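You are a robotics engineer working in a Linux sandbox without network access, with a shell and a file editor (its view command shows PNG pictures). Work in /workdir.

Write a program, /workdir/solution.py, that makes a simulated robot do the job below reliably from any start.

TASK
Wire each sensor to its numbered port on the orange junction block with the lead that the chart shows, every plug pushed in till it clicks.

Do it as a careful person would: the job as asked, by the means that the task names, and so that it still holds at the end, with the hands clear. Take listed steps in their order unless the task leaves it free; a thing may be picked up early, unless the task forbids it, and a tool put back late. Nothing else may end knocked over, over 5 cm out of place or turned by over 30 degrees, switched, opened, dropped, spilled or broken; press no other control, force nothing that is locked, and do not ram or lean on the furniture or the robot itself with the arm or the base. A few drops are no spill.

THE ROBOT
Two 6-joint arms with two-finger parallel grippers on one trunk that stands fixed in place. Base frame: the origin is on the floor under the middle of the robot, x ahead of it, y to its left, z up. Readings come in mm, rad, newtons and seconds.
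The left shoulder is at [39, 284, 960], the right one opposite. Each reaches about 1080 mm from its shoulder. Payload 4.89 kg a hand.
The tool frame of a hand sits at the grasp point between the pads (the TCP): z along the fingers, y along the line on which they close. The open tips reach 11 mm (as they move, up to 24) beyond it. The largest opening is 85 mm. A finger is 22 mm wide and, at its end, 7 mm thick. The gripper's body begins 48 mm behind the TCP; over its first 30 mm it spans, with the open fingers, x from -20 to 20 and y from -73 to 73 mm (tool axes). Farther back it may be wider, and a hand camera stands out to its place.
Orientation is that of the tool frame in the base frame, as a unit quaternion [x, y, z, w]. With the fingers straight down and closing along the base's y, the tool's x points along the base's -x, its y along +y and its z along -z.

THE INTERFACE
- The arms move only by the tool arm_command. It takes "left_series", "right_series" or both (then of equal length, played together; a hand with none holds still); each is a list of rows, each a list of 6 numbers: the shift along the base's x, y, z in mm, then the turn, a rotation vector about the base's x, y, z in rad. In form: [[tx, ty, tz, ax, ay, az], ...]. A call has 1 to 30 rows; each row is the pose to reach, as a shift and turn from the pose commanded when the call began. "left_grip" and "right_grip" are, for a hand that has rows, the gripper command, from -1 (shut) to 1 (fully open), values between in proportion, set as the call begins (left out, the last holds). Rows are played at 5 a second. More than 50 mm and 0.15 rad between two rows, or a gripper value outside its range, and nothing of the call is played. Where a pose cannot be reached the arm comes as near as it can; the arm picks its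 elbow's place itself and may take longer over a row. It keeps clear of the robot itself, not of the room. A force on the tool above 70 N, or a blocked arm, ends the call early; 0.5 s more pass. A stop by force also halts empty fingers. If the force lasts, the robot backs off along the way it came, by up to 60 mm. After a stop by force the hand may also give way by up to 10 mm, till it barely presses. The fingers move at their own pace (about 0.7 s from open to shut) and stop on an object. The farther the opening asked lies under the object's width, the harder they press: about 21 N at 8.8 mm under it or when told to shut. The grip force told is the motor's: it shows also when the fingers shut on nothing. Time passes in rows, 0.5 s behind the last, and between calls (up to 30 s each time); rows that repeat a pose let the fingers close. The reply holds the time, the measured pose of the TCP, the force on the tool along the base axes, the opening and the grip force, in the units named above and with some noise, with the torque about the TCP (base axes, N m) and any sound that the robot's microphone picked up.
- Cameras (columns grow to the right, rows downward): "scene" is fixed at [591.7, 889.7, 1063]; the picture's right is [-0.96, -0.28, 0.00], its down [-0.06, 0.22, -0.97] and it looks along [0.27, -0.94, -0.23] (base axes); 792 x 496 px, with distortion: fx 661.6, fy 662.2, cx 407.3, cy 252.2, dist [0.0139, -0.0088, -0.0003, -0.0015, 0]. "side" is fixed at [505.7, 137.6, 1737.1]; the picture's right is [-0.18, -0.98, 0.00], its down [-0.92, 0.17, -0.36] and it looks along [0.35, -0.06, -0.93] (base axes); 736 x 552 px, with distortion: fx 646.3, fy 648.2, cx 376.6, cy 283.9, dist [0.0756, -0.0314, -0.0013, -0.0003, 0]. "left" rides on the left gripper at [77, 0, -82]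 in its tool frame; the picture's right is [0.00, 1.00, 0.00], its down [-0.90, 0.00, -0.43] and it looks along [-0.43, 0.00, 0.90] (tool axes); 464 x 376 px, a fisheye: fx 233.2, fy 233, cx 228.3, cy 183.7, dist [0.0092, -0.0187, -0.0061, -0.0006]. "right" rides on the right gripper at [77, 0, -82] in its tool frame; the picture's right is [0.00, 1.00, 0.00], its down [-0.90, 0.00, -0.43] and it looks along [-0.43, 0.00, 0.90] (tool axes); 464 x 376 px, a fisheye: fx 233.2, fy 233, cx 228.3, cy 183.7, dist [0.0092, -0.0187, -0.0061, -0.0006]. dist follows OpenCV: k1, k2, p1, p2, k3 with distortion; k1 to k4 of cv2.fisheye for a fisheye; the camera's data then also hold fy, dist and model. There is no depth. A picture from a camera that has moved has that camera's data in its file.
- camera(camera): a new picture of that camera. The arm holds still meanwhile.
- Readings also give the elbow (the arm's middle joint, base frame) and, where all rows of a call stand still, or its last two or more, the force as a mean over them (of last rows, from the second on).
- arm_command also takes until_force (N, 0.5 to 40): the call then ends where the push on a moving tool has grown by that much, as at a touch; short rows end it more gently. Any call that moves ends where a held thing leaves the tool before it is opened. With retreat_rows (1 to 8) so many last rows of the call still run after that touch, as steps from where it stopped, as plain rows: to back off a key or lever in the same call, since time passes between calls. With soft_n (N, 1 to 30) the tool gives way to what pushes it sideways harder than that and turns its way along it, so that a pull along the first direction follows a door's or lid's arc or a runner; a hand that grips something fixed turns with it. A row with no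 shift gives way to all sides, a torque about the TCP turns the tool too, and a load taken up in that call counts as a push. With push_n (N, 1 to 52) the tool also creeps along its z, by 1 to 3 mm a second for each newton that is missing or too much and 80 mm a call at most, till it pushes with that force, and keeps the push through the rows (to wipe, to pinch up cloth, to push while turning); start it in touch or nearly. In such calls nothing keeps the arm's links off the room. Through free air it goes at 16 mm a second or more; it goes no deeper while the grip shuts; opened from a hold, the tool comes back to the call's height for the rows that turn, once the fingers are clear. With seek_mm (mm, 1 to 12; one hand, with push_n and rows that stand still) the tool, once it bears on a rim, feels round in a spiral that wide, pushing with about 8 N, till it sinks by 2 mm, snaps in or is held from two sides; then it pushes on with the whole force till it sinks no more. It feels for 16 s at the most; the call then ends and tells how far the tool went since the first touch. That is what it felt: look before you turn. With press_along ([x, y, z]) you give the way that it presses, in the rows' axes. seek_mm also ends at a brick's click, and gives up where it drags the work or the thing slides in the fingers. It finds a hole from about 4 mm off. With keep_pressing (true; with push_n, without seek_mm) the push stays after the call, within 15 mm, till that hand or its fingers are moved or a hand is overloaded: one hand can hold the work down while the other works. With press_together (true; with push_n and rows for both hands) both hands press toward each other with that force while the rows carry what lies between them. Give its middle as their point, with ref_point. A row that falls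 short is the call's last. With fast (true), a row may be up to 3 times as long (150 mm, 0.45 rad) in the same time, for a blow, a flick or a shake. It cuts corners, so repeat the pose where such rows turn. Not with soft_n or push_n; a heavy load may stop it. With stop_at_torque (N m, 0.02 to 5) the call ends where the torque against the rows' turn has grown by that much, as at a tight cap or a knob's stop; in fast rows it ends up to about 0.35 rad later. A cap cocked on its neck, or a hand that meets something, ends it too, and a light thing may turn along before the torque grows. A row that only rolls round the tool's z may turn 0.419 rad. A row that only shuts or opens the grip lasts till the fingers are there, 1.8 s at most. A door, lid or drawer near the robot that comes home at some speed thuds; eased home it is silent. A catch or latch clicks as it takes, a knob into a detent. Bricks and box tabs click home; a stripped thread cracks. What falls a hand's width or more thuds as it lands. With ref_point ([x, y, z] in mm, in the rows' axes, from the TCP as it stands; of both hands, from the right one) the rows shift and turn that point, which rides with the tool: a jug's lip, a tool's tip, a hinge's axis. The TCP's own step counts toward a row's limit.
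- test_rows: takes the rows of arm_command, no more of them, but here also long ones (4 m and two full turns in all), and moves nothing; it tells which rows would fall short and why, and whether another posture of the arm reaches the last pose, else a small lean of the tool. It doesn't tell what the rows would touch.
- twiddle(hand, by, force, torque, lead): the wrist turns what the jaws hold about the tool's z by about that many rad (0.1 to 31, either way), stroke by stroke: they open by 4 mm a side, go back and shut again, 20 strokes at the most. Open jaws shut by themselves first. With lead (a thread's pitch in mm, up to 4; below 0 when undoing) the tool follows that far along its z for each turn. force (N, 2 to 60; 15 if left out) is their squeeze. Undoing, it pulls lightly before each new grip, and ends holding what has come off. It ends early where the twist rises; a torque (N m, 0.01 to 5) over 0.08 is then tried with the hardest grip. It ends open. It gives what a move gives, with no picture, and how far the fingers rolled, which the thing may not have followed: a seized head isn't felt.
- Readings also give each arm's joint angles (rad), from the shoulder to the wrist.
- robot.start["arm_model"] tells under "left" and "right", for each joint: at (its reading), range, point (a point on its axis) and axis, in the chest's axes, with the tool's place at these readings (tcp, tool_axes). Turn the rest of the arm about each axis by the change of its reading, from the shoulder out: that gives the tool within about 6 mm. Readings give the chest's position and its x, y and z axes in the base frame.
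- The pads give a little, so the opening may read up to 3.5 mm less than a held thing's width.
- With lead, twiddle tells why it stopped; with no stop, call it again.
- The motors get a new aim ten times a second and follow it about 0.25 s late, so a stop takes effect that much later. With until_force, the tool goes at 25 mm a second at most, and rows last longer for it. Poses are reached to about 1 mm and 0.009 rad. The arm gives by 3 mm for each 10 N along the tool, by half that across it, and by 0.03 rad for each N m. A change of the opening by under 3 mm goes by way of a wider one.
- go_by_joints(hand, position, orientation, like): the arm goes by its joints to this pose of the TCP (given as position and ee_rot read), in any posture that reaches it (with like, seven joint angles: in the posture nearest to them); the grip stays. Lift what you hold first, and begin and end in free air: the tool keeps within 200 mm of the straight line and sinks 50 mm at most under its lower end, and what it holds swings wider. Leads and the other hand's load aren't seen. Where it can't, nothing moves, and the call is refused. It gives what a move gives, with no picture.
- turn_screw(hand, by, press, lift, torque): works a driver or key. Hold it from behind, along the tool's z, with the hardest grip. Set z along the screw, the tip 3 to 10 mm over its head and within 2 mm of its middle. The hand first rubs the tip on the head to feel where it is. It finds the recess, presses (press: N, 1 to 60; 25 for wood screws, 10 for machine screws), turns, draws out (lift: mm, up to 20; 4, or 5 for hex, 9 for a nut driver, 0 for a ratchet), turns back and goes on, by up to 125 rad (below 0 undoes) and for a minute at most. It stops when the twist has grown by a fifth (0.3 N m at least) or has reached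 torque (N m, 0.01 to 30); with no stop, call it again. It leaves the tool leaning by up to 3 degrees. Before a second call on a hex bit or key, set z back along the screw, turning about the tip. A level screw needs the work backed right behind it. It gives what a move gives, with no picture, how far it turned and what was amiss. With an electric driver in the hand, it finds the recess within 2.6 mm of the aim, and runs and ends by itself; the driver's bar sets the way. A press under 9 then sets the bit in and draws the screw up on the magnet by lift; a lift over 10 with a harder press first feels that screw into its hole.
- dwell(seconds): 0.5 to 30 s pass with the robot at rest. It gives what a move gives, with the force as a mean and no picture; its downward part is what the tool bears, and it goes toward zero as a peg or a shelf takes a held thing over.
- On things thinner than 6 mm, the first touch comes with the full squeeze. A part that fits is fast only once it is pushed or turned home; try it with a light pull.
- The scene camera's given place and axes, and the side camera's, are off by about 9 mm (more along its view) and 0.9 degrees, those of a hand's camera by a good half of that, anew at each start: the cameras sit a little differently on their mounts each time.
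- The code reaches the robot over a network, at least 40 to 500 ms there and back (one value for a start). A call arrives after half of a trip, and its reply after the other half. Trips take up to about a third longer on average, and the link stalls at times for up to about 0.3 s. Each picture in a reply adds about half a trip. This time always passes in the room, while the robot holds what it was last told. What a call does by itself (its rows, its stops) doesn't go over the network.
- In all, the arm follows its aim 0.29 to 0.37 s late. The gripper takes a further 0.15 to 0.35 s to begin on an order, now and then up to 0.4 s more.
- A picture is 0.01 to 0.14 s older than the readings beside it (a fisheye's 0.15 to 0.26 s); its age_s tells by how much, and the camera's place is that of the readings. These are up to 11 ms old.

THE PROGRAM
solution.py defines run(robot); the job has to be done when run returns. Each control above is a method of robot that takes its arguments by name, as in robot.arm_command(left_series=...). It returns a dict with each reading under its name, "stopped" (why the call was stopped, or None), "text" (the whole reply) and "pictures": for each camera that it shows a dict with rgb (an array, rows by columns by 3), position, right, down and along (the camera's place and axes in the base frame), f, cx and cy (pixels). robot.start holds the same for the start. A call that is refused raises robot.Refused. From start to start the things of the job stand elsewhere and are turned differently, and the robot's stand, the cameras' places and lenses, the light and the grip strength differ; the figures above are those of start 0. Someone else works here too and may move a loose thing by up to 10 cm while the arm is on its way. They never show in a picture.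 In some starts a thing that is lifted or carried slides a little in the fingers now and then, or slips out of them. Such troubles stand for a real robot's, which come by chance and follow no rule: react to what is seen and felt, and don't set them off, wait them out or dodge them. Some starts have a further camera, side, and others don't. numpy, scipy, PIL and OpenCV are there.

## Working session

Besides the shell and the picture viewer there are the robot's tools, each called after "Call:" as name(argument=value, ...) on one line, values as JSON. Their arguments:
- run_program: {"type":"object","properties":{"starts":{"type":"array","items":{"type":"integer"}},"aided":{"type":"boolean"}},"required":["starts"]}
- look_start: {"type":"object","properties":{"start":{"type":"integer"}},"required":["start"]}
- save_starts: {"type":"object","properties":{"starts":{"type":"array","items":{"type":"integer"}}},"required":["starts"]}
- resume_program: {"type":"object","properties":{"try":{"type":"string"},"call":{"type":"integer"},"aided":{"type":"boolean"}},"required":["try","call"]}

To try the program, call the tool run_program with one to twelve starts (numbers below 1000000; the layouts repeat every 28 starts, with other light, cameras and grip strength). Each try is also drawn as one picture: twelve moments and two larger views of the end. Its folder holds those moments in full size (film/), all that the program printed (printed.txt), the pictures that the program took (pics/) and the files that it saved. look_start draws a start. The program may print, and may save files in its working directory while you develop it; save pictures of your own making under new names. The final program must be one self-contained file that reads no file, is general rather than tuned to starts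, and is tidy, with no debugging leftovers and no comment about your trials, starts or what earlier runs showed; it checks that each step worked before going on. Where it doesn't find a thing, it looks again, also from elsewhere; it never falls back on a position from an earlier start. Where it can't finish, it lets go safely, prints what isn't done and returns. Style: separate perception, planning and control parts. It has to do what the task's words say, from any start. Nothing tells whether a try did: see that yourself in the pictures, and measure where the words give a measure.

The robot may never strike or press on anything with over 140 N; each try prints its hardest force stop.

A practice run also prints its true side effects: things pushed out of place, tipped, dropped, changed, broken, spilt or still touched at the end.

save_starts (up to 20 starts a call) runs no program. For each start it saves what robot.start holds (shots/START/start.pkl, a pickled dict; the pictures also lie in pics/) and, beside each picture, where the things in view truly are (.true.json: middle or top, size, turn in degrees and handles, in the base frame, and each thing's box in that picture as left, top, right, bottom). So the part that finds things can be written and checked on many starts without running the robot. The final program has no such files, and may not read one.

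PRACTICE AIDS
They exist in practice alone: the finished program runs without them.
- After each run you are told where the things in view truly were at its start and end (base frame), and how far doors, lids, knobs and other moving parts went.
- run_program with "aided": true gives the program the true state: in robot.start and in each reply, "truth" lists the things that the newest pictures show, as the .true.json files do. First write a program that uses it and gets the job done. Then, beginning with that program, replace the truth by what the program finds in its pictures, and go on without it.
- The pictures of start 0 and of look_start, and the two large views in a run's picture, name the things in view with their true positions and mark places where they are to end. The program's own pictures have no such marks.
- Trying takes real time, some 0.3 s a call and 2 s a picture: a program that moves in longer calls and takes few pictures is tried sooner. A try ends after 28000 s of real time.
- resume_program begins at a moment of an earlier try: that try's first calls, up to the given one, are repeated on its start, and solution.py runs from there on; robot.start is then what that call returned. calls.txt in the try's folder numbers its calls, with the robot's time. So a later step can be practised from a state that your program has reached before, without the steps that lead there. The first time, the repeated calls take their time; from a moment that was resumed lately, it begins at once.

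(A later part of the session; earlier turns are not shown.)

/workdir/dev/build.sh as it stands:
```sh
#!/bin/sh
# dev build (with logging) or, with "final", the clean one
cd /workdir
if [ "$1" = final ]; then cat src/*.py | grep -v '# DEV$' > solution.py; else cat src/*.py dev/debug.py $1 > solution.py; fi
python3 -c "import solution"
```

```bash
cd /workdir && sed -n 178,212p src/32_plan.py; cat src/16_plug.py
```

```text
    return plugging


def usual_hold(colour):
    return Plug(colour, np.array([-6.0, 0.0, 16.0]), unit([1, 0, 1]))


def plugging_heading(held, plug, bench, arm):
    """The best heading for a hand that holds a plug in its seat, or None if the arm cannot do that."""
    obstacles, choices = Obstacles(bench, plug), []
    for swing in np.arange(-7, 8) * 0.13:
        heading = turn(swing * UP) @ bench.panel.away
        pose = plugging_pose(held, plug.tip, heading)
        if all(arm.reaches(pose.shifted(rise * UP + 10 * heading)) for rise in (-5, 75)):
            room = min(obstacles.room(pose, RELEASE_OPENING)[1], 15.0)
            if room > 1:
                cost = abs(swing) - 0.1 * room + min(1.0, 0.01 * obstacles.cable_in_the_way(pose, RELEASE_OPENING))
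                choices.append((cost, heading))
    return min(choices, key=lambda choice: choice[0])[1] if choices else None


def tethered(place, colour, from_tip, bench):
    """A place for a spot of a lead, drawn toward the lead's seated end as far as the cable between them needs."""
    longest = SLACK_SHARE * (CABLE_LENGTH - max(0.0, from_tip - PLUG_LENGTH))
    for plug in bench.seated_of(colour):
        span = place - plug.point(PLUG_LENGTH)
        allowed = np.sqrt(max(0.0, longest ** 2 - span[2] ** 2))
        place = place - unit(level(span)) * max(0.0, np.linalg.norm(level(span)) - allowed)
    return place


def clear_way(goals, bench, arm, held=None):
    """Poses along a way, raised so that the hand and the plug that it holds pass over the panel and the other leads."""
    poses = [goals[0], *arm.path(goals[0], goals[1:], 25.0, 0.12)]
    cables = [plug.cable if not held or plug.colour != held.colour else plug.cable[:14 * (plug in bench.seated)]
# ---- Plugs and cables ----------------------------------------------------------------

LIKELY, SURE = 0.3, 0.48
TRACE_STEP = 8.0


@dataclass(eq=False)
class Plug:
    """A plug with its axis toward the tip. `cable` holds points of its cable, a trace step apart."""
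    colour: str
    middle: np.ndarray
    axis: np.ndarray
    likeness: float = 0.0
    cable: np.ndarray = field(default_factory=lambda: np.empty((0, 3)))

    def point(self, from_tip):
        return self.middle + np.multiply.outer(PLUG_LENGTH / 2 - from_tip, self.axis)

    @property
    def tip(self):
        return self.point(0.0)

    def to_base(self, pose):
        return Plug(self.colour, pose.to_base(self.middle), pose.axes @ self.axis, self.likeness)

    def from_base(self, pose):
        return Plug(self.colour, pose.from_base(self.middle), self.axis @ pose.axes, self.likeness)


def seated_plug(colour, socket):
    return Plug(colour, socket + (PLUG_LENGTH / 2 - PIN_END) * UP, -UP)


def is_there(views, plug):
    """Whether the views that show a plug's place see its colour there, though other leads may hide it from some."""
    body = plug.point(np.arange(NUT_END + 6, BODY_END, 3.0))
    shares = sorted(view.sample(view.colour_map(plug.colour), body).mean() for view in views if view.shows(body).all())
    DEBUG_THERE(plug, shares)  # DEV
    return len(shares) < 2 or (shares[-2] > 0.5 and np.mean(shares) > 0.3)


def plug_pattern():
    """Spots on and beside a plug, as rows of: distance from the tip, radius there, offset to the side,
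    and the weights with which the lead's colour and black speak for a plug at that spot."""
    def spots(lengths, radius, offsets, colour, black):
        cells = [(length, radius, s * offset) for length, offset, s in product(lengths, offsets, (-1, 1))]
        return [(*cell, colour / len(cells), black / len(cells)) for cell in cells]

    body, relief, pin = (27, 31, 35, 39, 43), (50, 53, 56), (1.6, 4.5, 7)
    return np.array(
        spots(body, PLUG_RADIUS, (1.5, 4.0), 0.20, 0)
        + spots(body, PLUG_RADIUS, (5.7,), 0.20, 0)
        + spots(body, 0, (8.3, 9.5), -0.36, 0)
        + spots((NUT_END + 1.4,), PLUG_RADIUS, (1.5, 4.5), 0.14, 0)
        + spots((NUT_END - 1.4, NUT_END - 4), PLUG_RADIUS, (1.5, 4.5), -0.22, 0)
        + spots(relief, 3.6, (2.3,), 0.14, 0)
        + spots(relief, 0, (5.2,), -0.14, 0)
        + spots(pin, PIN_RADIUS, (0.8, 2.7), 0, 0.24)
        + spots((PIN_END - 1.4,), PLUG_RADIUS, (1.5,), 0, 0.08)
        + spots((PIN_END + 1.6, PIN_END + 5), PLUG_RADIUS, (1.5,), -0.05, -0.10)
        + spots(pin[:2], 0, (5.4,), 0, -0.14)
        + spots((-3.0,), 0, (1.5,), -0.05, -0.08))


PLUG_PATTERN = plug_pattern()


def pattern_points(middles, axes, sights):
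    """Where the pattern's spots lie for each of many plugs, seen along the given sight lines."""
    from_tip, radius, offset = PLUG_PATTERN.T[:3]
    sideways = unit(np.cross(axes, sights))
    local = np.column_stack([PLUG_LENGTH / 2 - from_tip, offset, np.sqrt(np.maximum(radius ** 2 - offset ** 2, 0))])
    return middles[:, None] + local @ np.stack([axes, sideways, np.cross(axes, sideways)], axis=1)


def plug_likeness(view, maps, middles, axes, weights=PLUG_PATTERN[:, 3:]):
    """How much each of many plugs agrees with a view's maps of the lead's colour and of black."""
    values = view.sample(maps, pattern_points(middles, axes, middles - view.pose.place))
    return (values * weights).sum(axis=(1, 2))


def plug_maps(view, colour):
    return np.dstack([view.colour_map(colour), view.colour_map("black")])


def shown_weights(view, plug):
    """The pattern's weights, less those of the spots that a hand hides."""
    points = pattern_points(plug.middle[None], plug.axis[None], plug.middle - view.pose.place)[0]
    return PLUG_PATTERN[:, 3:] * view.shows(points)[:, None]


def climb(score, spread, rounds=9, count=160):
    """The offsets from zero that give the highest score, by sampling ever closer round the best ones."""
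    random = np.random.default_rng(0)
    best, shape = np.zeros(len(spread)), np.diag(np.square(spread))
    for _ in range(rounds):
        offsets = np.vstack([best, random.multivariate_normal(best, shape, count)])
        leaders = offsets[np.argsort(-score(offsets))[:count // 10]]
        shape = 0.25 * shape + 0.75 * (leaders - best).T @ (leaders - best) / len(leaders)
        best = leaders[:count // 20].mean(axis=0)
    return best


def fit_plug(views, plug, resting_height):
    """The plug near a guess that agrees best with the views: flat on the table, unless they speak against that."""
    outline = plug.point(np.array([2.0, NUT_END, BODY_END]))
    views = [view for view in views if view.shows(outline).all()]
    if not views:
        return Plug(plug.colour, plug.middle, plug.axis)
    sights = np.array([plug.middle - view.pose.place for view in views])
    shares = (1 - (unit(sights) @ plug.axis) ** 2) / np.linalg.norm(sights, axis=1)
    looks = [(view, plug_maps(view, plug.colour), share * shown_weights(view, plug))
             for view, share in zip(views, shares / shares.sum())]
    across = frame(plug.axis, UP if abs(plug.axis[2]) < 0.9 else AHEAD)[:, :2]

    def free(offsets):
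        middles, axes = plug.middle + offsets[:, :3], unit(plug.axis + offsets[:, 3:] @ across.T)
        middles[:, 2] = np.maximum(middles[:, 2], resting_height + 16 * np.abs(axes[:, 2]))
        return middles, axes

    def flat(offsets):
        sight = sights[np.argmax(shares)]
        middle = plug.middle + sight * (resting_height - plug.middle[2]) / sight[2]
        return middle + level(offsets), unit(level(plug.axis + offsets[:, 2:] * across[:, 1]))

    def best(poses, spread):
        def likeness(offsets):
            return sum(plug_likeness(view, maps, *poses(offsets), weights) for view, maps, weights in looks)

        top = climb(likeness, spread)[None]
        middles, axes = poses(top)
        return Plug(plug.colour, middles[0], axes[0], float(likeness(top)[0]))

    lying, raised = best(flat, [2.5, 2.5, 0.12]), best(free, [2.5, 2.5, 3.0, 0.2, 0.12])
    return raised if len(views) > 1 and raised.likeness > lying.likeness + 0.05 else lying


def seat_gap(views, plug):
    """By how much a seated plug stands above its seat."""
    rises, from_tip = np.arange(-3.0, 8.0, 0.25), PLUG_PATTERN[:, :1]
    middles, axes = plug.middle + np.outer(rises, UP), np.tile(plug.axis, (len(rises), 1))
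    likeness = sum(plug_likeness(view, plug_maps(view, plug.colour), middles, axes,
                                 shown_weights(view, plug) * (from_tip > NUT_END - 5))
                   * np.linalg.norm(level(unit(plug.middle - view.pose.place))) ** 2 for view in views)
    return rises[np.argmax(likeness)]


def fit_held_plug(own_view, side_view, hand, held):
    """The plug between the fingers, in the tool frame, from the hand's own camera and one at its side."""
    across, expected_tip = np.cross(LEFTWARD, held.axis), held.tip
    own_weights = PLUG_PATTERN[:, 3:] * ((PLUG_PATTERN[:, 1] > 0) | (PLUG_PATTERN[:, 0] < PIN_END))[:, None]
    maps = [plug_maps(view, held.colour) for view in (own_view, side_view)]
    for spread in ([4.5, 2.5, 0.15, 1.0, 0.07], [1.0, 1.0, 0.05, 0.4, 0.025]):
        weights = [own_weights, shown_weights(side_view, held.to_base(hand))]

        def poses(offsets, start=held):
            return (start.middle + offsets[:, [0, 1, 3]] @ np.array([start.axis, across, LEFTWARD]),
                    unit(start.axis + offsets[:, [2, 4]] @ np.array([across, LEFTWARD])))

        def likeness(offsets):
            middles, axes = poses(offsets)
            return sum(plug_likeness(view, both, hand.to_base(middles), axes @ hand.axes.T, weight)
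                       for view, both, weight in zip((own_view, side_view), maps, weights))

        def score(offsets):
            middles, axes = poses(offsets)
            slips = np.linalg.norm(middles + PLUG_LENGTH / 2 * axes - expected_tip, axis=1)
            return likeness(offsets) - 0.025 * np.clip(slips - 1, 0, 6)

        top = climb(score, spread, rounds=12, count=300)[None]
        middles, axes = poses(top)
        held = Plug(held.colour, middles[0], axes[0], float(likeness(top)[0] / np.maximum(weights, 0).sum()))
    return held


def plug_guesses(view, others, colour, bench):
    """Plugs that one view suggests: level ones at the thick spots of the colour, at the height the others bear out."""
    maps, *other_maps = (plug_maps(each, colour) * each.clear[..., None] for each in (view, *others))
    floor = Pose(bench.panel.block.place + UP * (PLUG_RADIUS - SOCKET_HEIGHT), bench.panel.block.axes)
    grid = plane_grid(floor, np.arange(-700.0, 700, 2), np.arange(-220.0, 440, 2))
    thickness = cv2.GaussianBlur(view.sample(maps[..., 0], grid), (0, 0), 2.0)
    spots = peaks(thickness - cv2.GaussianBlur(thickness, (0, 0), 6.0), 7, 0.25)[:40]
    headings = ring_points([1.0], 30)[0]
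    axes = np.repeat(headings, 4, axis=0)
    ahead = axes * np.tile([1.0, 5.0, 9.0, 13.0], len(headings))[:, None]
    rises = np.arange(0.0, 70, 2.5)
    for row, column in spots:
        middles = grid[row, column] + ahead
        likeness = plug_likeness(view, maps, middles, axes)
        best = np.argmax(likeness)
        if likeness[best] < 0.22:
            continue
        sight = view.pose.place - middles[best]
        places = middles[best] + np.outer(rises, sight / sight[2])
        support = sum(np.maximum(plug_likeness(other, both, places, np.tile(axes[best], (len(rises), 1))), 0)
                      for other, both in zip(others, other_maps))
        yield Plug(colour, places[np.argmax(support - 0.001 * rises)], axes[best], likeness[best])


def find_plugs(views, colour, bench):
    """The loose plugs of a colour, the surest first."""
    guesses = [guess for view in views
               for guess in plug_guesses(view, [other for other in views if other is not view], colour, bench)]
    tried, found = [], []
    for guess in sorted(guesses, key=lambda plug: -plug.likeness):
        if len(tried) < 8 and bench.is_free(guess.point(GRIP_SPOT)) and not any(
                np.linalg.norm(guess.middle - old.middle) < 7 and guess.axis @ old.axis > 0.9 for old in tried):
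            tried.append(guess)
    for plug in sorted((fit_plug(views, guess, bench.plug_height) for guess in tried), key=lambda p: -p.likeness):
        if (plug.likeness > LIKELY and all(np.linalg.norm(plug.middle - old.middle) > 12 for old in found)
                and all(np.linalg.norm(plug.middle - seated.middle) > 30 for seated in bench.seated_of(colour))):
            found.append(plug)
    return found


def trace_cable(views, plug, length, table_height):
    """The course of a cable from its plug on: the smooth line on which the views agree best, as far as they show it."""
    maps = [np.sqrt(cv2.GaussianBlur(view.colour_map(plug.colour), (0, 0), 0.7)) for view in views]
    bends = np.vstack([np.zeros(3), *ring_points([0.09, 0.22, 0.4, 0.65], 8)])
    paths, directions = plug.point(PLUG_LENGTH)[None, None], -plug.axis[None]
    totals = np.zeros((1, 1))
    for _ in range(int(length / TRACE_STEP)):
        sideways = unit(np.cross(directions, UP + 0.01 * AHEAD))
        steps = TRACE_STEP * unit(directions[:, None] + bends @ np.stack([sideways, np.cross(directions, sideways), directions], 1))
        points = paths[:, -1, None] + steps
        points[..., 2] = np.maximum(points[..., 2], table_height + CABLE_RADIUS)
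        shown = np.array([view.shows(points) for view in views])
        values = np.array([view.sample(image, points) for view, image in zip(views, maps)]) * shown
        support = ((values - 0.27 * shown).sum(axis=0) - 0.73 * values.max(axis=0) - 0.1) / (shown.sum(axis=0) + 1)
        scores = totals[:, -1:] + support - 0.35 * np.square(bends).sum(axis=1) + 0.04 * (points[..., 2] < table_height + 3)
        order = np.argsort(-scores.ravel())
        points = points.reshape(-1, 3)
        kept = order[np.sort(np.unique(np.rint(points[order] / 1.5), axis=0, return_index=True)[1])[:150]]
        parents = kept // len(bends)
        directions = unit(points[kept] - paths[parents, -1])
        paths = np.concatenate([paths[parents], points[kept, None]], axis=1)
        totals = np.column_stack([totals[parents], scores.ravel()[kept]])
    return paths[0, :np.argmax(totals[0]) + 1]


def cable_points(cables):
    """The points of several traced cables, filled in to one for every 2 mm."""
    return joined(np.linspace(cable[:-1], cable[1:], int(TRACE_STEP / 2), endpoint=False) for cable in cables)


def area_distance(plugs, points):
    """How far points lie, seen from above, outside the area that some plugs and their cables span."""
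    corners = joined([*(plug.tip for plug in plugs), *(plug.cable for plug in plugs)])
    hull = cv2.convexHull(corners[:, :2].astype(np.float32))
    return np.array([-cv2.pointPolygonTest(hull, (float(x), float(y)), True) for x, y, _ in joined([points])])


def passes_under(plug, loop):
    """Whether a plug or its cable lies under the cable of a wired lead."""
    own = joined([plug.point(np.arange(0.0, PLUG_LENGTH, 3)), cable_points([plug.cable])])
    offsets = cable_points(end.cable for end in loop)[:, None] - own
    return bool(np.any((np.linalg.norm(offsets[..., :2], axis=-1) < 4) & (offsets[..., 2] > -3)))


@dataclass
class Bench:
    """What is known of the things on the table."""
    panel: Panel
    chart: Chart
    seated: list = field(default_factory=list)
    loose: list = field(default_factory=list)

    @property
    def plugs(self):
        return self.seated + self.loose

    def seated_of(self, colour):
        return [plug for plug in self.seated if plug.colour == colour]

    def loose_of(self, colour):
        return [plug for plug in self.loose if plug.colour == colour]

    @property
    def loops(self):
        """The two plugs of each wired lead."""
        return [self.seated_of(wire.colour) for wire in self.chart.wires if not self.open_sockets(wire)]

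    def open_sockets(self, wire):
        return [socket for socket in wire.sockets
                if all(np.linalg.norm(level(plug.middle - socket)) > 10 for plug in self.seated)]

    def trace_cables(self, views):
        """Follow each cable from both ends to its middle, or all the way if only one end is known."""
        for plug in self.plugs:
            share = 0.53 if sum(other.colour == plug.colour for other in self.plugs) > 1 else 1.0
            plug.cable = trace_cable(views, plug, share * CABLE_LENGTH, self.panel.table_height)

    @property
    def plug_height(self):
        return self.panel.table_height + PLUG_RADIUS

    @property
    def housings(self):
        """Boxes round the block, its caps, the sensors and the plate under them."""
        def box(place, shift, half):
            return Box(Pose(place + axes @ shift, axes), np.array(half, float))

        block, axes = self.panel.block, self.panel.block.axes
        along = block.from_base(self.panel.sockets)[:, 0]
        return [box(block.place, (0, -7, -20), (BLOCK_LENGTH / 2, 31, 20)),
                box(block.place, ((along.min() + along.max()) / 2, -17, -40), (np.ptp(along) / 2 + 58, 48, 6)),
                *(box(cap, (0, 0, 5), (8, 8, 5)) for cap in self.panel.caps),
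                *(box(socket, (0, -6, -20), (15, 22, 20)) for socket in self.panel.sensors.values())]

    def is_free(self, points):
        """Whether points lie outside the housings and the chart."""
        clear = [box.distance(points) > 1.5 for box in self.housings]
        return np.all(clear, axis=0) & (self.chart.board.distance(points) > 4)
```

```bash
cd /workdir && sh dev/build.sh && cat dev/debug.py dev/sum.py && ls runs | tail -20
```

```text
# ---- development aids ----
import pickle, time as _time
_S = dict(n=0, truth=None, calls=0, job=None, t0=_time.time())
_print = print
def DEBUG(*a):
    j = _S['job']
    with open('log.txt', 'a') as f:
        _print(f"[{_S['calls']} {j.arms.readings['clock'] if j else 0:.0f}s]", *[np.round(x, 2) if isinstance(x, (float, np.ndarray, np.floating)) else x for x in a], file=f)
def print(*a):
    DEBUG('PRINT', *a); _print(*a)
class _Spy:
    def __init__(s, robot, job): s._r = robot; s._j = job
    def __getattr__(s, k):
        v = getattr(s._r, k)
        if k in ('start', 'Refused'): return v
        def f(**kw):
            _S['calls'] += 1
            r = v(**kw)
            if k == 'camera':
                _S['truth'] = r.get('truth'); pic = dict(r['pictures'][kw['camera']]); pic.pop('rgb')
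                pickle.dump(dict(side=kw['camera'], pic=pic, truth=r.get('truth'), readings={a: b for a, b in s._j.arms.readings.items() if a not in ('pictures', 'truth', 'text')}), open(f"v{_S['calls']:03d}.pkl", 'wb'))
                _S.setdefault('pics', []).append(_S['calls']); _S.setdefault('truths', []).append(r.get('truth') or [])
            elif r.get('heard'): DEBUG('heard', r['heard'])
            return r
        return f
def true_plugs(T):
    out = []
    for t in T or []:
        if 'plug' in t['name']:
            col = t['name'].split()[0]; c = np.array(t['centre']); a = None
            for L in T:
                if L['name'] == col + ' lead':
                    cs = np.array(L['corners']); d = np.abs(np.linalg.norm(cs - c, axis=1) - 27.5)
                    if d.min() < 1.5: a = unit(c - cs[np.argmin(d)])
            out.append((col, c, a, t))
    return out
def _err(plug, T=None):
    T = [t for t in true_plugs(T or _S['truth']) if t[0] == plug.colour]
    if not T: return ''
    _, c, a, t = min(T, key=lambda t: np.linalg.norm(t[1] - plug.middle))
    return f"err {(plug.middle - c).round(1)} tilt {np.degrees(angle_between(plug.axis, -UP)):.0f}/{t['tilt']}" + (f" ang {np.degrees(angle_between(a, plug.axis)):.0f}" if a is not None else '')
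def _where(job, p):
    l = job.bench.panel.block.from_base(p.middle)
    return f"{p.colour[:3]}({l[0]:.0f},{l[1]:.0f},{l[2] + 33:.0f};{np.degrees(np.arctan2(p.axis[1], p.axis[0])):.0f}){p.likeness:.2f}"
def DEBUG_START(job):
    _S['job'] = job; job.arms.robot = _Spy(job.arms.robot, job)
def DEBUG_SURVEY(job):
    T = sum(_S['truths'][-len(job.views):], []); o = []
    for p in job.bench.loose:
        d = [np.linalg.norm(t[1] - p.middle) for t in true_plugs(T) if t[0] == p.colour]
        o.append(_where(job, p) + (f'!{min(d):.0f}' if d and min(d) > 3 else ''))
    DEBUG('survey', len(job.views), *o)
    b = job.bench; pl = lambda L: [(p.colour, p.middle, p.axis, p.likeness) for p in L]; P = b.panel
    pickle.dump(dict(mounts=job.mounts, pics=_S['pics'][-len(job.views):], seated=pl(b.seated), loose=pl(b.loose),
        panel=((P.block.place, P.block.axes), P.ports, P.sensors, P.caps), board=(b.chart.board.pose.place, b.chart.board.pose.axes),
        wires=[(w.colour, w.sockets) for w in b.chart.wires], efforts={k: (v.steps, v.failures) for k, v in job.efforts.items()}), open(f"s{_S['calls']:03d}.pkl", 'wb'))
def DEBUG_PLUG(job, tag, p): DEBUG(tag, _where(job, p), _err(p))
def _grip(g): return f"cost {g.cost:.1f} at {g.from_tip:.0f} open {g.opening:.0f} pitch {np.degrees(angle_between(g.held.axis, UP)):.0f} yaw {np.degrees(angle_between(g.held.to_base(g.pose).axis, g.plug.axis)):.0f} roll {np.degrees(g.pose.axes[2, 1]):.0f}"
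def DEBUG_STEP(job, s):
    DEBUG('STEP', s.grip.side, _where(job, s.plug), s.action.upper(), '' if s.socket is None else int(round(job.bench.panel.block.from_base(s.socket)[0])), _grip(s.grip))
def DEBUG_GRIP(job, g): DEBUG('grip', _grip(g))
def DEBUG_THERE(p, shares):
    if len(shares) < 2 or np.median(shares) < 0.8: DEBUG('THERE', p.colour, p.middle.round(), np.array(shares))
def DEBUG_HELD(job, side, held, seen):
    P = job.arms.pose(side)
    DEBUG(f"held {seen.likeness:.2f} dtip", P.axes @ (seen.tip - held.tip), f"dang {np.degrees(angle_between(held.axis, seen.axis)):.1f}", 'prior', _err(held.to_base(P)), 'seen', _err(seen.to_base(P)), 'F', job.arms.force(side))
    pickle.dump(dict(mounts=job.mounts, pics=_S['pics'][-2:], side=side, held=(held.colour, held.middle, held.axis)), open(f"h{_S['calls']:03d}.pkl", 'wb'))
def DEBUG_LOOK(job): [job.view(s) for s in SIDES]
def DEBUG_END(job): DEBUG('real', round(_time.time() - _S['t0']), 'cpu', round(_time.process_time()))
import sys,glob,re
# usage: sum.py run-prefix : one line per step
for run in sorted(glob.glob(f'/workdir/runs/{sys.argv[1]}*'),key=lambda r:int(r.split('start')[-1])):
    print('==',run.split('/')[-1]); line=''
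    for l in open(run+'/log.txt'):
        m=re.match(r'\[(\d+) \d+s\] (.*)',re.sub(r' +',' ',l.rstrip()))
        if not m: continue
        n,t=m[1],m[2]
        if t.startswith('STEP'):
            if line: print(line)
            w=t.split(); line=f"{n} {w[1][0]} {w[2]} {w[3]} "+re.sub(r'.* (IN|DOWN|FLIP|AGAIN) (-?\d*) ?cost (\S+) at (\d+) open \d+ pitch (\d+) yaw (\d+).*',r'\2 c\3@\4 p\5 y\6',t)
        elif t.startswith('TUG'): line+=f" TUG{n}"+re.sub(r'\.\d+','',re.findall(r'\[[^\]]*\]',t)[0]).replace('[ ','[').replace(' ',',')+('short' if 'short' in t else '')
        elif t.startswith('heard'): line+=' ok' if t=='heard snap' else f' {t[6:].upper()}{n}'
        elif t.startswith('PRINT'): line+=f" <{n} {t[6:].replace('Trying again: the ','')[:42]}>"
        elif 'MOVED' in t: line+=' moved'
        elif t.startswith('seek'): line+=' seek'
        elif t.startswith('lay '): line+=' '+t.split()[1][3:-4]
        elif t.startswith('NOTE'): line+=' '+t[5:]
        elif t.startswith('real'): line+=' '+t
    print(line)
006_start1
006_start10
006_start11
006_start3
006_start4
006_start5
006_start6
006_start9
007_start0
008_start0
009_start0
009_start1
009_start2
009_start3
009_start4
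009_start5
010_start0
010_start1
011_start0
011_start1
```

Call:
run_program(starts=[0,2,3,5,6,7,8,9], aided=true)

```text
start 0: the program ran to its end; ended at 2667 s after 835 calls; force stops 0; side effects: none; picture: runs/012_start0/film.png
truly, at the start (base frame, mm): yellow lead middle [986.0, 301.0, 743.0]; yellow plug middle [974.0, 156.0, 747.0], turned -178.0 degrees; yellow plug middle [1019.0, 160.0, 747.0], turned -177.0 degrees; green lead middle [868.0, -322.0, 743.0]; green plug middle [879.0, -177.0, 747.0], turned 165.0 degrees; green plug middle [923.0, -187.0, 747.0], turned 165.0 degrees; black lead middle [922.0, 400.0, 743.0]; black plug middle [913.0, 256.0, 747.0], turned -177.0 degrees; black plug middle [957.0, 260.0, 747.0], turned -176.0 degrees; blue lead middle [921.0, -10.0, 743.0]; blue plug middle [873.0, 127.0, 747.0], turned -172.0 degrees; blue plug middle [918.0, 135.0, 747.0], turned -172.0 degrees; purple lead middle [1012.0, -200.0, 743.0]; purple plug middle [974.0, -64.0, 747.0], turned -172.0 degrees; purple plug middle [1012.0, -54.0, 747.0], turned -168.0 degrees
truly, at the end (base frame, mm): yellow lead middle [886.0, 239.0, 837.0]; yellow plug middle [800.0, 320.0, 797.0], turned 179.0 degrees; yellow plug middle [800.0, 140.0, 797.0], turned -134.0 degrees; green lead middle [881.0, 158.0, 839.0]; green plug middle [800.0, 60.0, 797.0], turned 89.0 degrees; green plug middle [800.0, 255.0, 797.0], turned 0.0 degrees; black lead middle [858.0, 44.0, 831.0]; black plug middle [800.0, 179.0, 798.0], turned -176.0 degrees; black plug middle [800.0, -95.0, 797.0], turned -45.0 degrees; blue lead middle [710.0, -98.0, 813.0]; blue plug middle [799.0, -160.0, 798.0], turned 1.0 degrees; blue plug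 middle [799.0, -20.0, 797.0], turned -44.0 degrees; purple lead middle [832.0, -65.0, 800.0]; purple plug middle [799.0, -226.0, 798.0], turned 1.0 degrees; purple plug middle [799.0, 99.0, 800.0], turned 0.0 degrees; wiring chart middle [1183.0, -47.0, 873.0], turned -102.0 degrees
Trying again: the left hand was held up: stopped in row 6 (left hand): the force on the tool changed by as much as was asked; the commanded pose now lies on the row's line, as far along as the tool got.
Not wired: []

start 2: the program ran to its end; ended at 1047 s after 304 calls; force stops 0; side effects: wiring blue lead is still touched; picture: runs/012_start2/film.png
truly, at the start (base frame, mm): yellow lead middle [909.0, 123.0, 743.0]; yellow plug middle [908.0, -22.0, 747.0], turned -148.0 degrees; yellow plug middle [944.0, 4.0, 747.0], turned -146.0 degrees; green lead middle [852.0, -381.0, 743.0]; green plug middle [834.0, -237.0, 747.0], turned 175.0 degrees; green plug middle [879.0, -238.0, 747.0], turned 175.0 degrees; black lead middle [831.0, 328.0, 743.0]; black plug middle [844.0, 183.0, 747.0], turned -168.0 degrees; black plug middle [887.0, 194.0, 747.0], turned -170.0 degrees; blue lead middle [851.0, -121.0, 743.0]; blue plug middle [815.0, 15.0, 747.0], turned -173.0 degrees; blue plug middle [860.0, 22.0, 747.0], turned -173.0 degrees; purple lead middle [953.0, -243.0, 743.0]; purple plug middle [905.0, -106.0, 747.0], turned -171.0 degrees; purple plug middle [949.0, -98.0, 747.0], turned -172.0 degrees
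truly, at the end (base frame, mm): yellow lead middle [918.0, 122.0, 743.0]; yellow plug middle [914.0, -11.0, 747.0], turned -136.0 degrees; yellow plug middle [944.0, 3.0, 747.0], turned -146.0 degrees; green lead middle [855.0, -380.0, 743.0]; green plug middle [834.0, -237.0, 747.0], turned 177.0 degrees; green plug middle [907.0, -240.0, 747.0], turned 164.0 degrees; black lead middle [837.0, -97.0, 784.0]; black plug middle [812.0, 100.0, 747.0], turned 6.0 degrees; black plug middle [750.0, -195.0, 796.0], turned -180.0 degrees; blue lead middle [688.0, -186.0, 920.0]; blue plug middle [748.0, -259.0, 798.0], turned -1.0 degrees; blue plug middle [747.0, -121.0, 798.0], turned -90.0 degrees; purple lead middle [953.0, -243.0, 743.0]; purple plug middle [905.0, -106.0, 747.0], turned -171.0 degrees; purple plug middle [949.0, -98.0, 747.0], turned -172.0 degrees; wiring chart middle [1096.0, -141.0, 873.0], turned -92.0 degrees
Giving up: a cable clings to the left hand.
Not wired: ['purple', 'black', 'green', 'yellow']

start 3: the program ran to its end; ended at 1985 s after 660 calls; force stops 0; side effects: none; picture: runs/012_start3/film.png
truly, at the start (base frame, mm): yellow lead middle [944.0, 163.0, 743.0]; yellow plug middle [932.0, 18.0, 747.0], turned -178.0 degrees; yellow plug middle [977.0, 21.0, 747.0], turned -178.0 degrees; green lead middle [804.0, -410.0, 743.0]; green plug middle [823.0, -264.0, 747.0], turned 81.0 degrees; green plug middle [864.0, -281.0, 747.0], turned 157.0 degrees; black lead middle [887.0, 327.0, 743.0]; black plug middle [826.0, 195.0, 747.0], turned 162.0 degrees; black plug middle [870.0, 183.0, 747.0], turned 162.0 degrees; blue lead middle [856.0, -163.0, 743.0]; blue plug middle [882.0, -33.0, 747.0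], turned 152.0 degrees; blue plug middle [922.0, -53.0, 747.0], turned 152.0 degrees; purple lead middle [957.0, -403.0, 743.0]; purple plug middle [910.0, -266.0, 747.0], turned -172.0 degrees; purple plug middle [955.0, -258.0, 747.0], turned -172.0 degrees
truly, at the end (base frame, mm): yellow lead middle [835.0, 138.0, 851.0]; yellow plug middle [750.0, 220.0, 797.0], turned 180.0 degrees; yellow plug middle [750.0, 40.0, 797.0], turned -135.0 degrees; green lead middle [833.0, 60.0, 852.0]; green plug middle [750.0, -39.0, 797.0], turned 52.0 degrees; green plug middle [750.0, 155.0, 797.0], turned 0.0 degrees; black lead middle [784.0, -63.0, 848.0]; black plug middle [750.0, 79.0, 797.0], turned 134.0 degrees; black plug middle [750.0, -195.0, 797.0], turned -180.0 degrees; blue lead middle [807.0, -209.0, 798.0]; blue plug middle [750.0, -260.0, 797.0], turned 0.0 degrees; blue plug middle [750.0, -120.0, 797.0], turned -2.0 degrees; purple lead middle [809.0, -168.0, 822.0]; purple plug middle [750.0, -325.0, 797.0], turned 0.0 degrees; purple plug middle [750.0, 0.0, 797.0], turned -45.0 degrees; wiring chart middle [1118.0, -118.0, 873.0], turned -93.0 degrees
Not wired: []

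start 5: the program ran to its end; ended at 2095 s after 683 calls; force stops 0; side effects: none; picture: runs/012_start5/film.png
truly, at the start (base frame, mm): yellow lead middle [973.0, 172.0, 743.0]; yellow plug middle [975.0, 35.0, 747.0], turned -166.0 degrees; yellow plug middle [1021.0, 28.0, 747.0], turned -168.0 degrees; green lead middle [939.0, -360.0, 743.0]; green plug middle [891.0, -224.0, 747.0], turned -171.0 degrees; green plug middle [935.0, -215.0, 747.0], turned -171.0 degrees; black lead middle [919.0, 333.0, 743.0]; black plug middle [870.0, 197.0, 747.0], turned 168.0 degrees; black plug middle [926.0, 186.0, 747.0], turned 176.0 degrees; blue lead middle [868.0, -37.0, 743.0]; blue plug middle [870.0, 109.0, 747.0], turned 162.0 degrees; blue plug middle [913.0, 97.0, 747.0], turned 162.0 degrees; purple lead middle [969.0, -196.0, 743.0]; purple plug middle [966.0, -48.0, 747.0], turned 152.0 degrees; purple plug middle [1007.0, -67.0, 747.0], turned 153.0 degrees
truly, at the end (base frame, mm): yellow lead middle [885.0, 191.0, 838.0]; yellow plug middle [800.0, 270.0, 797.0], turned 179.0 degrees; yellow plug middle [800.0, 90.0, 797.0], turned -135.0 degrees; green lead middle [882.0, 106.0, 840.0]; green plug middle [800.0, 9.0, 797.0], turned 53.0 degrees; green plug middle [800.0, 205.0, 797.0], turned 0.0 degrees; black lead middle [829.0, -19.0, 822.0]; black plug middle [800.0, 129.0, 797.0], turned -176.0 degrees; black plug middle [800.0, -145.0, 797.0], turned -118.0 degrees; blue lead middle [728.0, -109.0, 812.0]; blue plug middle [800.0, -210.0, 797.0], turned 0.0 degrees; blue plug middle [800.0, -70.0, 797.0], turned -90.0 degrees; purple lead middle [854.0, -113.0, 816.0]; purple plug middle [800.0, -275.0,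 797.0], turned 1.0 degrees; purple plug middle [800.0, 49.0, 797.0], turned -11.0 degrees; wiring chart middle [1177.0, -110.0, 873.0], turned -81.0 degrees
Trying again: the left hand was held up: stopped in row 20 (left hand): the force on the tool changed by as much as was asked; the commanded pose now lies on the row's line, as far along as the tool got.
Not wired: []

start 6: the program ran to its end; ended at 1994 s after 681 calls; force stops 0; side effects: none; picture: runs/012_start6/film.png
truly, at the start (base frame, mm): yellow lead middle [939.0, 389.0, 743.0]; yellow plug middle [944.0, 244.0, 747.0], turned -173.0 degrees; yellow plug middle [986.0, 253.0, 747.0], turned -177.0 degrees; green lead middle [823.0, -258.0, 743.0]; green plug middle [815.0, -114.0, 747.0], turned 173.0 degrees; green plug middle [859.0, -118.0, 747.0], turned 173.0 degrees; black lead middle [912.0, 440.0, 745.0]; black plug middle [825.0, 333.0, 747.0], turned 157.0 degrees; black plug middle [867.0, 294.0, 747.0], turned 166.0 degrees; blue lead middle [828.0, 68.0, 743.0]; blue plug middle [853.0, 213.0, 747.0], turned 149.0 degrees; blue plug middle [893.0, 192.0, 747.0], turned 150.0 degrees; purple lead middle [941.0, -49.0, 743.0]; purple plug middle [909.0, 92.0, 747.0], turned -178.0 degrees; purple plug middle [954.0, 95.0, 747.0], turned -178.0 degrees
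truly, at the end (base frame, mm): yellow lead middle [834.0, 291.0, 840.0]; yellow plug middle [750.0, 370.0, 797.0], turned -180.0 degrees; yellow plug middle [750.0, 190.0, 797.0], turned -128.0 degrees; green lead middle [836.0, 206.0, 839.0]; green plug middle [750.0, 110.0, 797.0], turned 44.0 degrees; green plug middle [750.0, 305.0, 797.0], turned -1.0 degrees; black lead middle [812.0, 90.0, 818.0]; black plug middle [750.0, 230.0, 797.0], turned 89.0 degrees; black plug middle [750.0, -45.0, 797.0], turned -179.0 degrees; blue lead middle [665.0, -26.0, 847.0]; blue plug middle [750.0, -110.0, 797.0], turned 0.0 degrees; blue plug middle [750.0, 30.0, 797.0], turned -45.0 degrees; purple lead middle [809.0, -17.0, 857.0]; purple plug middle [750.0, -175.0, 797.0], turned -2.0 degrees; purple plug middle [750.0, 150.0, 797.0], turned -45.0 degrees; wiring chart middle [1128.0, 157.0, 873.0], turned -87.0 degrees
Not wired: []

start 7: the program ran to its end; ended at 2910 s after 1007 calls; force stops 0; side effects: none; picture: runs/012_start7/film.png
truly, at the start (base frame, mm): yellow lead middle [988.0, 283.0, 743.0]; yellow plug middle [914.0, 158.0, 747.0], turned 157.0 degrees; yellow plug middle [955.0, 142.0, 747.0], turned 156.0 degrees; green lead middle [899.0, -415.0, 743.0]; green plug middle [842.0, -281.0, 747.0], turned -167.0 degrees; green plug middle [884.0, -270.0, 747.0], turned -170.0 degrees; black lead middle [828.0, 289.0, 743.0]; black plug middle [825.0, 144.0, 747.0], turned -174.0 degrees; black plug middle [869.0, 150.0, 747.0], turned -174.0 degrees; blue lead middle [844.0, -137.0, 743.0]; blue plug middle [863.0, 8.0, 747.0], turned 156.0 degrees; blue plug middle [905.0, -9.0, 747.0], turned 156.0 degrees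; purple lead middle [930.0, -233.0, 743.0]; purple plug middle [917.0, -88.0, 747.0], turned 174.0 degrees; purple plug middle [962.0, -91.0, 747.0], turned 174.0 degrees
truly, at the end (base frame, mm): yellow lead middle [689.0, 159.0, 821.0]; yellow plug middle [750.0, 220.0, 797.0], turned -180.0 degrees; yellow plug middle [750.0, 40.0, 797.0], turned -139.0 degrees; green lead middle [677.0, 82.0, 821.0]; green plug middle [750.0, -40.0, 797.0], turned 53.0 degrees; green plug middle [750.0, 155.0, 797.0], turned 0.0 degrees; black lead middle [741.0, -70.0, 826.0]; black plug middle [751.0, -195.0, 797.0], turned -46.0 degrees; black plug middle [791.0, 95.0, 749.0], turned -6.0 degrees; blue lead middle [666.0, -183.0, 821.0]; blue plug middle [750.0, -260.0, 797.0], turned 0.0 degrees; blue plug middle [750.0, -120.0, 797.0], turned -90.0 degrees; purple lead middle [812.0, -169.0, 846.0]; purple plug middle [750.0, -325.0, 797.0], turned 0.0 degrees; purple plug middle [750.0, 0.0, 797.0], turned -45.0 degrees
Trying again: the lead has slipped out of the left hand.
Trying again: the lead has slipped out of the left hand.
Trying again: the black plug cannot be put in as it is held.
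Trying again: the left hand was held up: stopped in row 4 (left hand): the force on the tool changed by as much as was asked; the commanded pose now lies on the row's line, as far along as the tool got.
Trying again: the fingers stopped 0.1 mm apart at the black lead.
Not wired: ['black']

start 8: the program ran to its end; ended at 2800 s after 831 calls; force stops 0; side effects: none; picture: runs/012_start8/film.png
truly, at the start (base frame, mm): yellow lead middle [942.0, 31.0, 748.0]; yellow plug middle [999.0, -102.0, 747.0], turned -150.0 degrees; yellow plug middle [1036.0, -77.0, 747.0], turned -152.0 degrees; green lead middle [880.0, -482.0, 743.0]; green plug middle [863.0, -338.0, 747.0], turned 176.0 degrees; green plug middle [908.0, -339.0, 747.0], turned 176.0 degrees; black lead middle [963.0, 237.0, 743.0]; black plug middle [905.0, 104.0, 747.0], turned 163.0 degrees; black plug middle [949.0, 93.0, 747.0], turned 164.0 degrees; blue lead middle [922.0, -173.0, 743.0]; blue plug middle [872.0, -40.0, 747.0], turned -166.0 degrees; blue plug middle [915.0, -27.0, 747.0], turned -166.0 degrees; purple lead middle [1043.0, -401.0, 743.0]; purple plug middle [971.0, -275.0, 747.0], turned -161.0 degrees; purple plug middle [1014.0, -259.0, 747.0], turned -161.0 degrees
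truly, at the end (base frame, mm): yellow lead middle [888.0, 92.0, 844.0]; yellow plug middle [800.0, 170.0, 797.0], turned -134.0 degrees; yellow plug middle [800.0, -10.0, 797.0], turned -133.0 degrees; green lead middle [732.0, 13.0, 838.0]; green plug middle [800.0, -90.0, 797.0], turned 52.0 degrees; green plug middle [800.0, 105.0, 797.0], turned -1.0 degrees; black lead middle [741.0, -93.0, 848.0]; black plug middle [800.0, 30.0, 797.0], turned 133.0 degrees; black plug middle [800.0, -245.0, 797.0], turned -179.0 degrees; blue lead middle [712.0, -242.0, 823.0]; blue plug middle [800.0, -310.0, 797.0], turned 1.0 degrees; blue plug middle [799.0, -170.0, 797.0], turned -92.0 degrees; purple lead middle [859.0, -214.0, 834.0]; purple plug middle [800.0, -374.0, 797.0], turned 1.0 degrees; purple plug middle [800.0, -51.0, 799.0], turned -45.0 degrees; wiring chart middle [1172.0, -81.0, 873.0], turned -91.0 degrees
Not wired: []

start 9: the program ran to its end; ended at 2239 s after 689 calls; force stops 0; side effects: none; picture: runs/012_start9/film.png
truly, at the start (base frame, mm): yellow lead middle [958.0, 265.0, 743.0]; yellow plug middle [968.0, 120.0, 747.0], turned -170.0 degrees; yellow plug middle [1013.0, 130.0, 747.0], turned -168.0 degrees; green lead middle [992.0, -404.0, 743.0]; green plug middle [900.0, -291.0, 747.0], turned -151.0 degrees; green plug middle [939.0, -268.0, 747.0], turned -152.0 degrees; black lead middle [847.0, 322.0, 744.0]; black plug middle [843.0, 178.0, 749.0], turned -96.0 degrees; black plug middle [881.0, 190.0, 747.0], turned 17.0 degrees; blue lead middle [915.0, -159.0, 743.0]; blue plug middle [911.0, -16.0, 747.0], turned 175.0 degrees; blue plug middle [956.0, -18.0, 747.0], turned 175.0 degrees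; purple lead middle [1030.0, -292.0, 743.0]; purple plug middle [960.0, -165.0, 747.0], turned -162.0 degrees; purple plug middle [1002.0, -150.0, 747.0], turned -162.0 degrees
truly, at the end (base frame, mm): yellow lead middle [877.0, 137.0, 806.0]; yellow plug middle [800.0, 220.0, 797.0], turned 180.0 degrees; yellow plug middle [800.0, 40.0, 797.0], turned -179.0 degrees; green lead middle [864.0, 63.0, 837.0]; green plug middle [800.0, -40.0, 797.0], turned 104.0 degrees; green plug middle [800.0, 155.0, 797.0], turned 0.0 degrees; black lead middle [859.0, -64.0, 841.0]; black plug middle [800.0, 80.0, 797.0], turned 45.0 degrees; black plug middle [800.0, -195.0, 797.0], turned 0.0 degrees; blue lead middle [713.0, -195.0, 856.0]; blue plug middle [800.0, -260.0, 797.0], turned 0.0 degrees; blue plug middle [800.0, -120.0, 797.0], turned -90.0 degrees; purple lead middle [860.0, -171.0, 846.0]; purple plug middle [800.0, -325.0, 797.0], turned 0.0 degrees; purple plug middle [800.0, 0.0, 796.0], turned -45.0 degrees; wiring chart middle [1221.0, -62.0, 873.0], turned -86.0 degrees
Not wired: []
```

```bash
cd /workdir && python3 dev/sum.py 012
```

```text
== 012_start0
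30 r blu(-47,73,0;100)0.75 PLUG 240 c2.2@33 p55 y6 ok
84 r blu(-53,122,0;92)0.73 PLUG 100 c1.0@33 p45 y11 ok
136 r blu(240,-0,50;-180)0.00 FLIP  c2.7@295 p89 y0
175 r pur(143,173,0;102)0.72 PLUG 305 c1.5@33 p45 y17 ok
228 r pur(132,218,0;75)0.66 PLUG -20 c1.0@33 p45 y11 ok
286 r pur(-20,-0,51;-180)0.00 FLIP  c1.5@295 p89 y0 TUG302[1,0,-0] TUG314[5,1.,-2] TUG323[3,-1,-3] TUG342[2,4,-5] TUG351[4,4,-3]
384 l bla(-177,112,0;-85)0.77 PLUG -100 c0.0@33 p45 y0 ok
437 l bla(-152,47,0;97)0.55 LAY 175 c6.8@143 p89 y0 (40,129,16;71) TUG447[-1,0.,-1] TUG451[-1.,0,-1] TUG455[-0,0,-2] <456 left hand was held up: stopped in row 6 (l>
476 l bla(-224,42,0;92)0.60 LAY 175 c4.7@111 p89 y0 (60,115,12;90)
514 r bla(-54,232,0;52)0.61 LAY 175 c3.6@103 p55 y0 (-0,175,0;10)
560 l bla(54,155,0;-43)0.69 PLUG 175 c0.0@33 p45 y0 ok
616 l yel(-78,174,0;-86)0.69 PLUG -241 c0.0@33 p45 y0 ok
669 l yel(-15,227,0;-72)0.68 PLUG -60 c0.5@33 p45 y6 ok
723 r gre(267,122,0;77)0.68 PLUG -175 c0.0@33 p45 y0 ok
781 l gre(163,71,0;-94)0.53 PLUG 20 c5.0@29 p64 y0 ok real 2251 cpu 193 <835 Not wired: []>
== 012_start2
30 r blu(-36,65,0;99)0.65 PLUG 240 c1.9@33 p45 y6 ok
83 r blu(-48,120,0;101)0.70 PLUG 100 c1.3@29 p55 y0 TUG93[-0,0,0] TUG96[-0,1,-0] seek ok
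161 r blu(240,0,50;-180)0.00 FLIP  c1.5@295 p89 y0
201 l bla(-216,137,0;-76)0.64 PLUG 175 c4.0@38 p45 y40 ok TUG240[1,0,-1] TUG248[1.,-0,-3] TUG257[1,0,-3.,] TUG280[3,-3.,-5] TUG288[1,-2,-3] TUG304[3,0,-8] <304 Giving up: a cable clings to the left hand> real 1035 cpu 56 <304 Not wired: ['purple', 'black', 'green', 'y>
== 012_start3
30 r blu(13,131,0;63)0.70 PLUG 240 c0.0@33 p45 y0 ok
84 r blu(13,170,0;55)0.66 PLUG 100 c0.0@33 p45 y0 seek ok
158 r pur(247,160,0;100)0.68 PLUG 305 c0.0@33 p45 y0 ok
209 r pur(190,231,0;65)0.65 PLUG -20 c0.0@33 p45 y0 ok
266 l bla(-204,120,0;-106)0.70 PLUG 175 c0.0@33 p45 y0 ok
326 r bla(-134,91,0;97)0.71 PLUG -100 c0.0@33 p45 y0 ok
377 l yel(-39,181,0;-86)0.65 PLUG -241 c0.0@33 p45 y0 ok
430 l yel(-4,234,0;-70)0.63 PLUG -60 c0.0@33 p45 y0 ok
484 r gre(261,115,0;68)0.51 LAY -176 c2.2@71 p89 y0 (260,145,0;70)
514 r gre(260,143,0;71)0.66 PLUG -176 c0.0@33 p45 y0 ok
573 r gre(137,101,0;-127)0.70 LAY 20 c5.8@71 p106 y0 (-20,174,13;-51)
611 l gre(7,162,0;-90)0.68 PLUG 20 c0.2@33 p45 y0 ok real 1714 cpu 136 <660 Not wired: []>
== 012_start5
30 r blu(-79,69,0;75)0.69 PLUG 240 c4.5@33 p45 y23 ok
83 r blu(-61,123,0;87)0.74 PLUG 100 c0.0@33 p45 y0 ok
135 r blu(100,0,50;-180)0.00 FLIP  c3.0@271 p126 y0
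173 r pur(79,166,0;66)0.73 PLUG 305 c0.0@33 p45 y0 ok
228 r pur(96,202,0;60)0.71 PLUG -20 c0.0@33 p45 y0 ok
284 l bla(-167,70,0;-100)0.78 PLUG -100 c0.0@33 p45 y0 ok
338 l bla(-157,45,0;94)0.54 LAY 175 c7.7@151 p89 y0 (-0,115,12;91) TUG347[-0,0,-0] TUG350[-1,0,-0] TUG353[-0,0,-0] <354 left hand was held up: stopped in row 20 (>
375 l bla(-223,52,0;91)0.69 PLUG 175 c4.5@33 p64 y0 ok
431 l yel(-5,174,0;-74)0.68 PLUG -240 c0.0@33 p45 y0 ok
485 l yel(-7,221,0;-74)0.66 PLUG -60 c1.2@33 p45 y11 ok
538 r gre(246,135,0;101)0.62 PLUG -175 c0.0@33 p45 y0 ok
596 l gre(154,91,0;-89)0.67 LAY 20 c5.6@175 p72 y0 (20,115,0;-90)
632 l gre(21,89,0;-110)0.58 PLUG 20 c0.9@33 p45 y6 ok real 1811 cpu 166 <683 Not wired: []>
== 012_start6
30 l blu(-83,103,0;62)0.74 PLUG 241 c0.4@33 p45 y0 ok
88 l blu(-56,143,0;77)0.70 PLUG 100 c0.0@33 p45 y0 ok
141 l blu(241,0,51;-180)0.00 FLIP  c1.8@295 p72 y0
180 l bla(-165,117,0;-113)0.76 PLUG 176 c0.0@33 p45 y0 ok
232 l bla(-127,77,0;90)0.73 PLUG -100 c1.1@33 p45 y11 ok
283 l bla(176,0,51;-180)0.00 FLIP  c1.5@295 p89 y0
320 l bla(176,0,51;-180)0.00 FLIP  c1.5@295 p89 y0
356 l yel(-114,193,0;-81)0.66 PLUG -241 c0.0@33 p45 y0 ok
408 l yel(-67,257,0;-64)0.60 PLUG -60 c1.3@33 p45 y0 ok
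460 r gre(249,109,0;85)0.69 PLUG -175 c0.0@33 p45 y0 ok
518 l gre(155,73,0;-94)0.68 PLUG 20 c4.7@33 p45 y6 ok
572 r pur(38,159,0;95)0.64 PLUG 306 c2.5@33 p45 y6 ok
627 r pur(41,203,0;75)0.63 PLUG -20 c0.0@33 p45 y0 ok real 1643 cpu 134 <681 Not wired: []>
== 012_start7
30 r blu(-27,112,0;69)0.73 PLUG 240 c0.0@33 p45 y0 ok
86 r blu(-19,166,0;81)0.72 PLUG 100 c0.0@33 p45 y0 ok
138 r blu(240,0,50;-180)0.00 FLIP  c1.5@295 p89 y0
178 r pur(69,167,0;87)0.74 PLUG 304 c0.0@33 p45 y0 ok
231 r pur(60,210,0;71)0.70 PLUG -20 c0.0@33 p45 y0 ok
283 l bla(-169,119,0;-82)0.74 PLUG 175 c0.0@33 p45 y0 TUG294[0,0,0.,] <294 lead has slipped out of the left hand.>
316 l bla(-156,127,0;-83)0.75 PLUG 175 c0.8@33 p45 y0 TUG328[0,-0,0.,] <328 lead has slipped out of the left hand.>
350 r gre(251,134,0;103)0.60 PLUG -174 c0.0@33 p45 y0 ok
408 l gre(164,112,0;-86)0.69 LAY 20 c3.9@103 p40 y0 (40,115,0;-90)
445 l gre(13,104,0;-99)0.68 PLUG 20 c0.0@33 p45 y0 ok
493 l gre(-174,0,51;-180)0.00 FLIP  c3.0@271 p126 y0
531 l yel(-177,163,0;-112)0.64 PLUG -239 c0.5@33 p45 y6 ok
583 l yel(-92,214,0;-86)0.68 PLUG -60 c0.0@33 p45 y0 ok
633 l yel(-239,0,51;-180)0.00 FLIP  c3.4@255 p126 y0
677 l yel(-239,0,51;-180)0.00 FLIP  c1.5@295 p89 y0
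711 r bla(-55,69,0;-71)0.56 LAY 175 c1.6@33 p106 y0 (60,130,0;-70)
748 l bla(-174,70,0;14)0.61 PLUG 175 c7.1@29 p64 y17 (0,145,0;-30) <783 black plug cannot be put in as it is held.>
807 l bla(62,107,0;-38)0.56 PLUG -100 c4.9@29 p45 y46 seek TUG844[0,0,1] TUG846[0,1,4] TUG848[-1,0,3] (-200,130,0;50) TUG850[-1,0,3] TUG852[-1,0,3] TUG854[-0,0,1] <855 left hand was held up: stopped in row 4 (l>
881 r bla(5,160,0;-123)0.66 LAY 175 c1.4@39 p106 y0 (40,130,0;-90)
916 r bla(-152,74,2;134)0.72 PLUG 175 c2.6@33 p45 y23 ok
974 l bla(-115,42,0;89)0.46 LAY -100 c5.5@119 p72 y0 <981 fingers stopped 0.1 mm apart at the black > real 2452 cpu 259 <1007 Not wired: ['black']>
== 012_start8
33 r blu(-30,72,0;107)0.78 PLUG 241 c0.0@33 p45 y0 ok
89 r blu(-46,125,0;106)0.74 PLUG 100 c5.7@38 p45 y40 ok
147 r blu(241,-0,50;-180)0.00 FLIP  c1.8@295 p72 y0
190 r pur(206,171,0;111)0.74 PLUG 306 c2.0@33 p45 y23 ok
246 r pur(116,217,0;71)0.77 PLUG -20 c0.0@33 p45 y0 ok
305 r pur(306,0,50;-180)0.00 FLIP  c1.5@295 p89 y0 TUG322[0,0,0] TUG336[3,3,-6.,] TUG345[1,1,-4]
390 r gre(270,107,0;88)0.77 PLUG -176 c0.0@33 p45 y0 ok
448 r gre(203,70,0;-90)0.69 PLUG 20 c0.6@33 p45 y6 ok
503 l gre(-176,-0,51;-180)0.00 FLIP  c2.7@295 p89 y0
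542 l bla(-164,149,0;-104)0.72 PLUG 175 c1.0@33 p45 y11 ok
598 r bla(-162,71,0;116)0.69 PLUG -100 c2.4@33 p45 y17 ok
650 r bla(-100,-0,51;-180)0.00 FLIP  c3.9@239 p126 y0
688 r bla(175,-0,50;-180)0.00 FLIP  c4.1@207 p89 y0
720 r yel(-19,-135,5;-165)0.54 PLUG -241 c2.4@33 p45 y0 ok
776 r yel(35,194,0;-69)0.63 PLUG -60 c2.5@33 p45 y29 ok real 2425 cpu 235 <831 Not wired: []>
== 012_start9
30 r blu(-4,111,0;88)0.75 PLUG 239 c0.0@33 p45 y0 ok
83 r blu(1,169,0;78)0.73 PLUG 100 c0.0@33 p45 y0 ok
135 r blu(239,-0,50;-180)0.00 FLIP  c2.1@295 p89 y0
175 r pur(145,160,0;110)0.73 PLUG 304 c1.5@33 p45 y17 ok
227 r pur(104,211,0;73)0.70 PLUG -20 c0.0@33 p45 y0 ok
281 l bla(-211,81,0;-66)0.77 PLUG 174 c1.7@33 p45 y0 ok
339 r bla(-60,95,0;91)0.65 PLUG -100 c0.0@33 p45 y0 ok
394 l yel(-141,168,0;-78)0.69 PLUG -240 c0.0@33 p45 y0 ok
446 l yel(-66,230,0;-71)0.66 PLUG -60 c1.0@33 p45 y11 ok
499 r gre(236,166,0;107)0.69 PLUG -175 c1.5@33 p45 y17 ok
557 r gre(150,109,0;-85)0.68 LAY 20 c6.9@223 p106 y0 (0,152,45;-72)
599 l gre(12,83,0;-122)0.67 LAY 20 c3.4@71 p72 y0 (-20,145,0;-50)
636 l gre(2,150,0;-90)0.63 PLUG 20 c0.5@33 p45 y6 ok real 1742 cpu 124 <689 Not wired: []>
```

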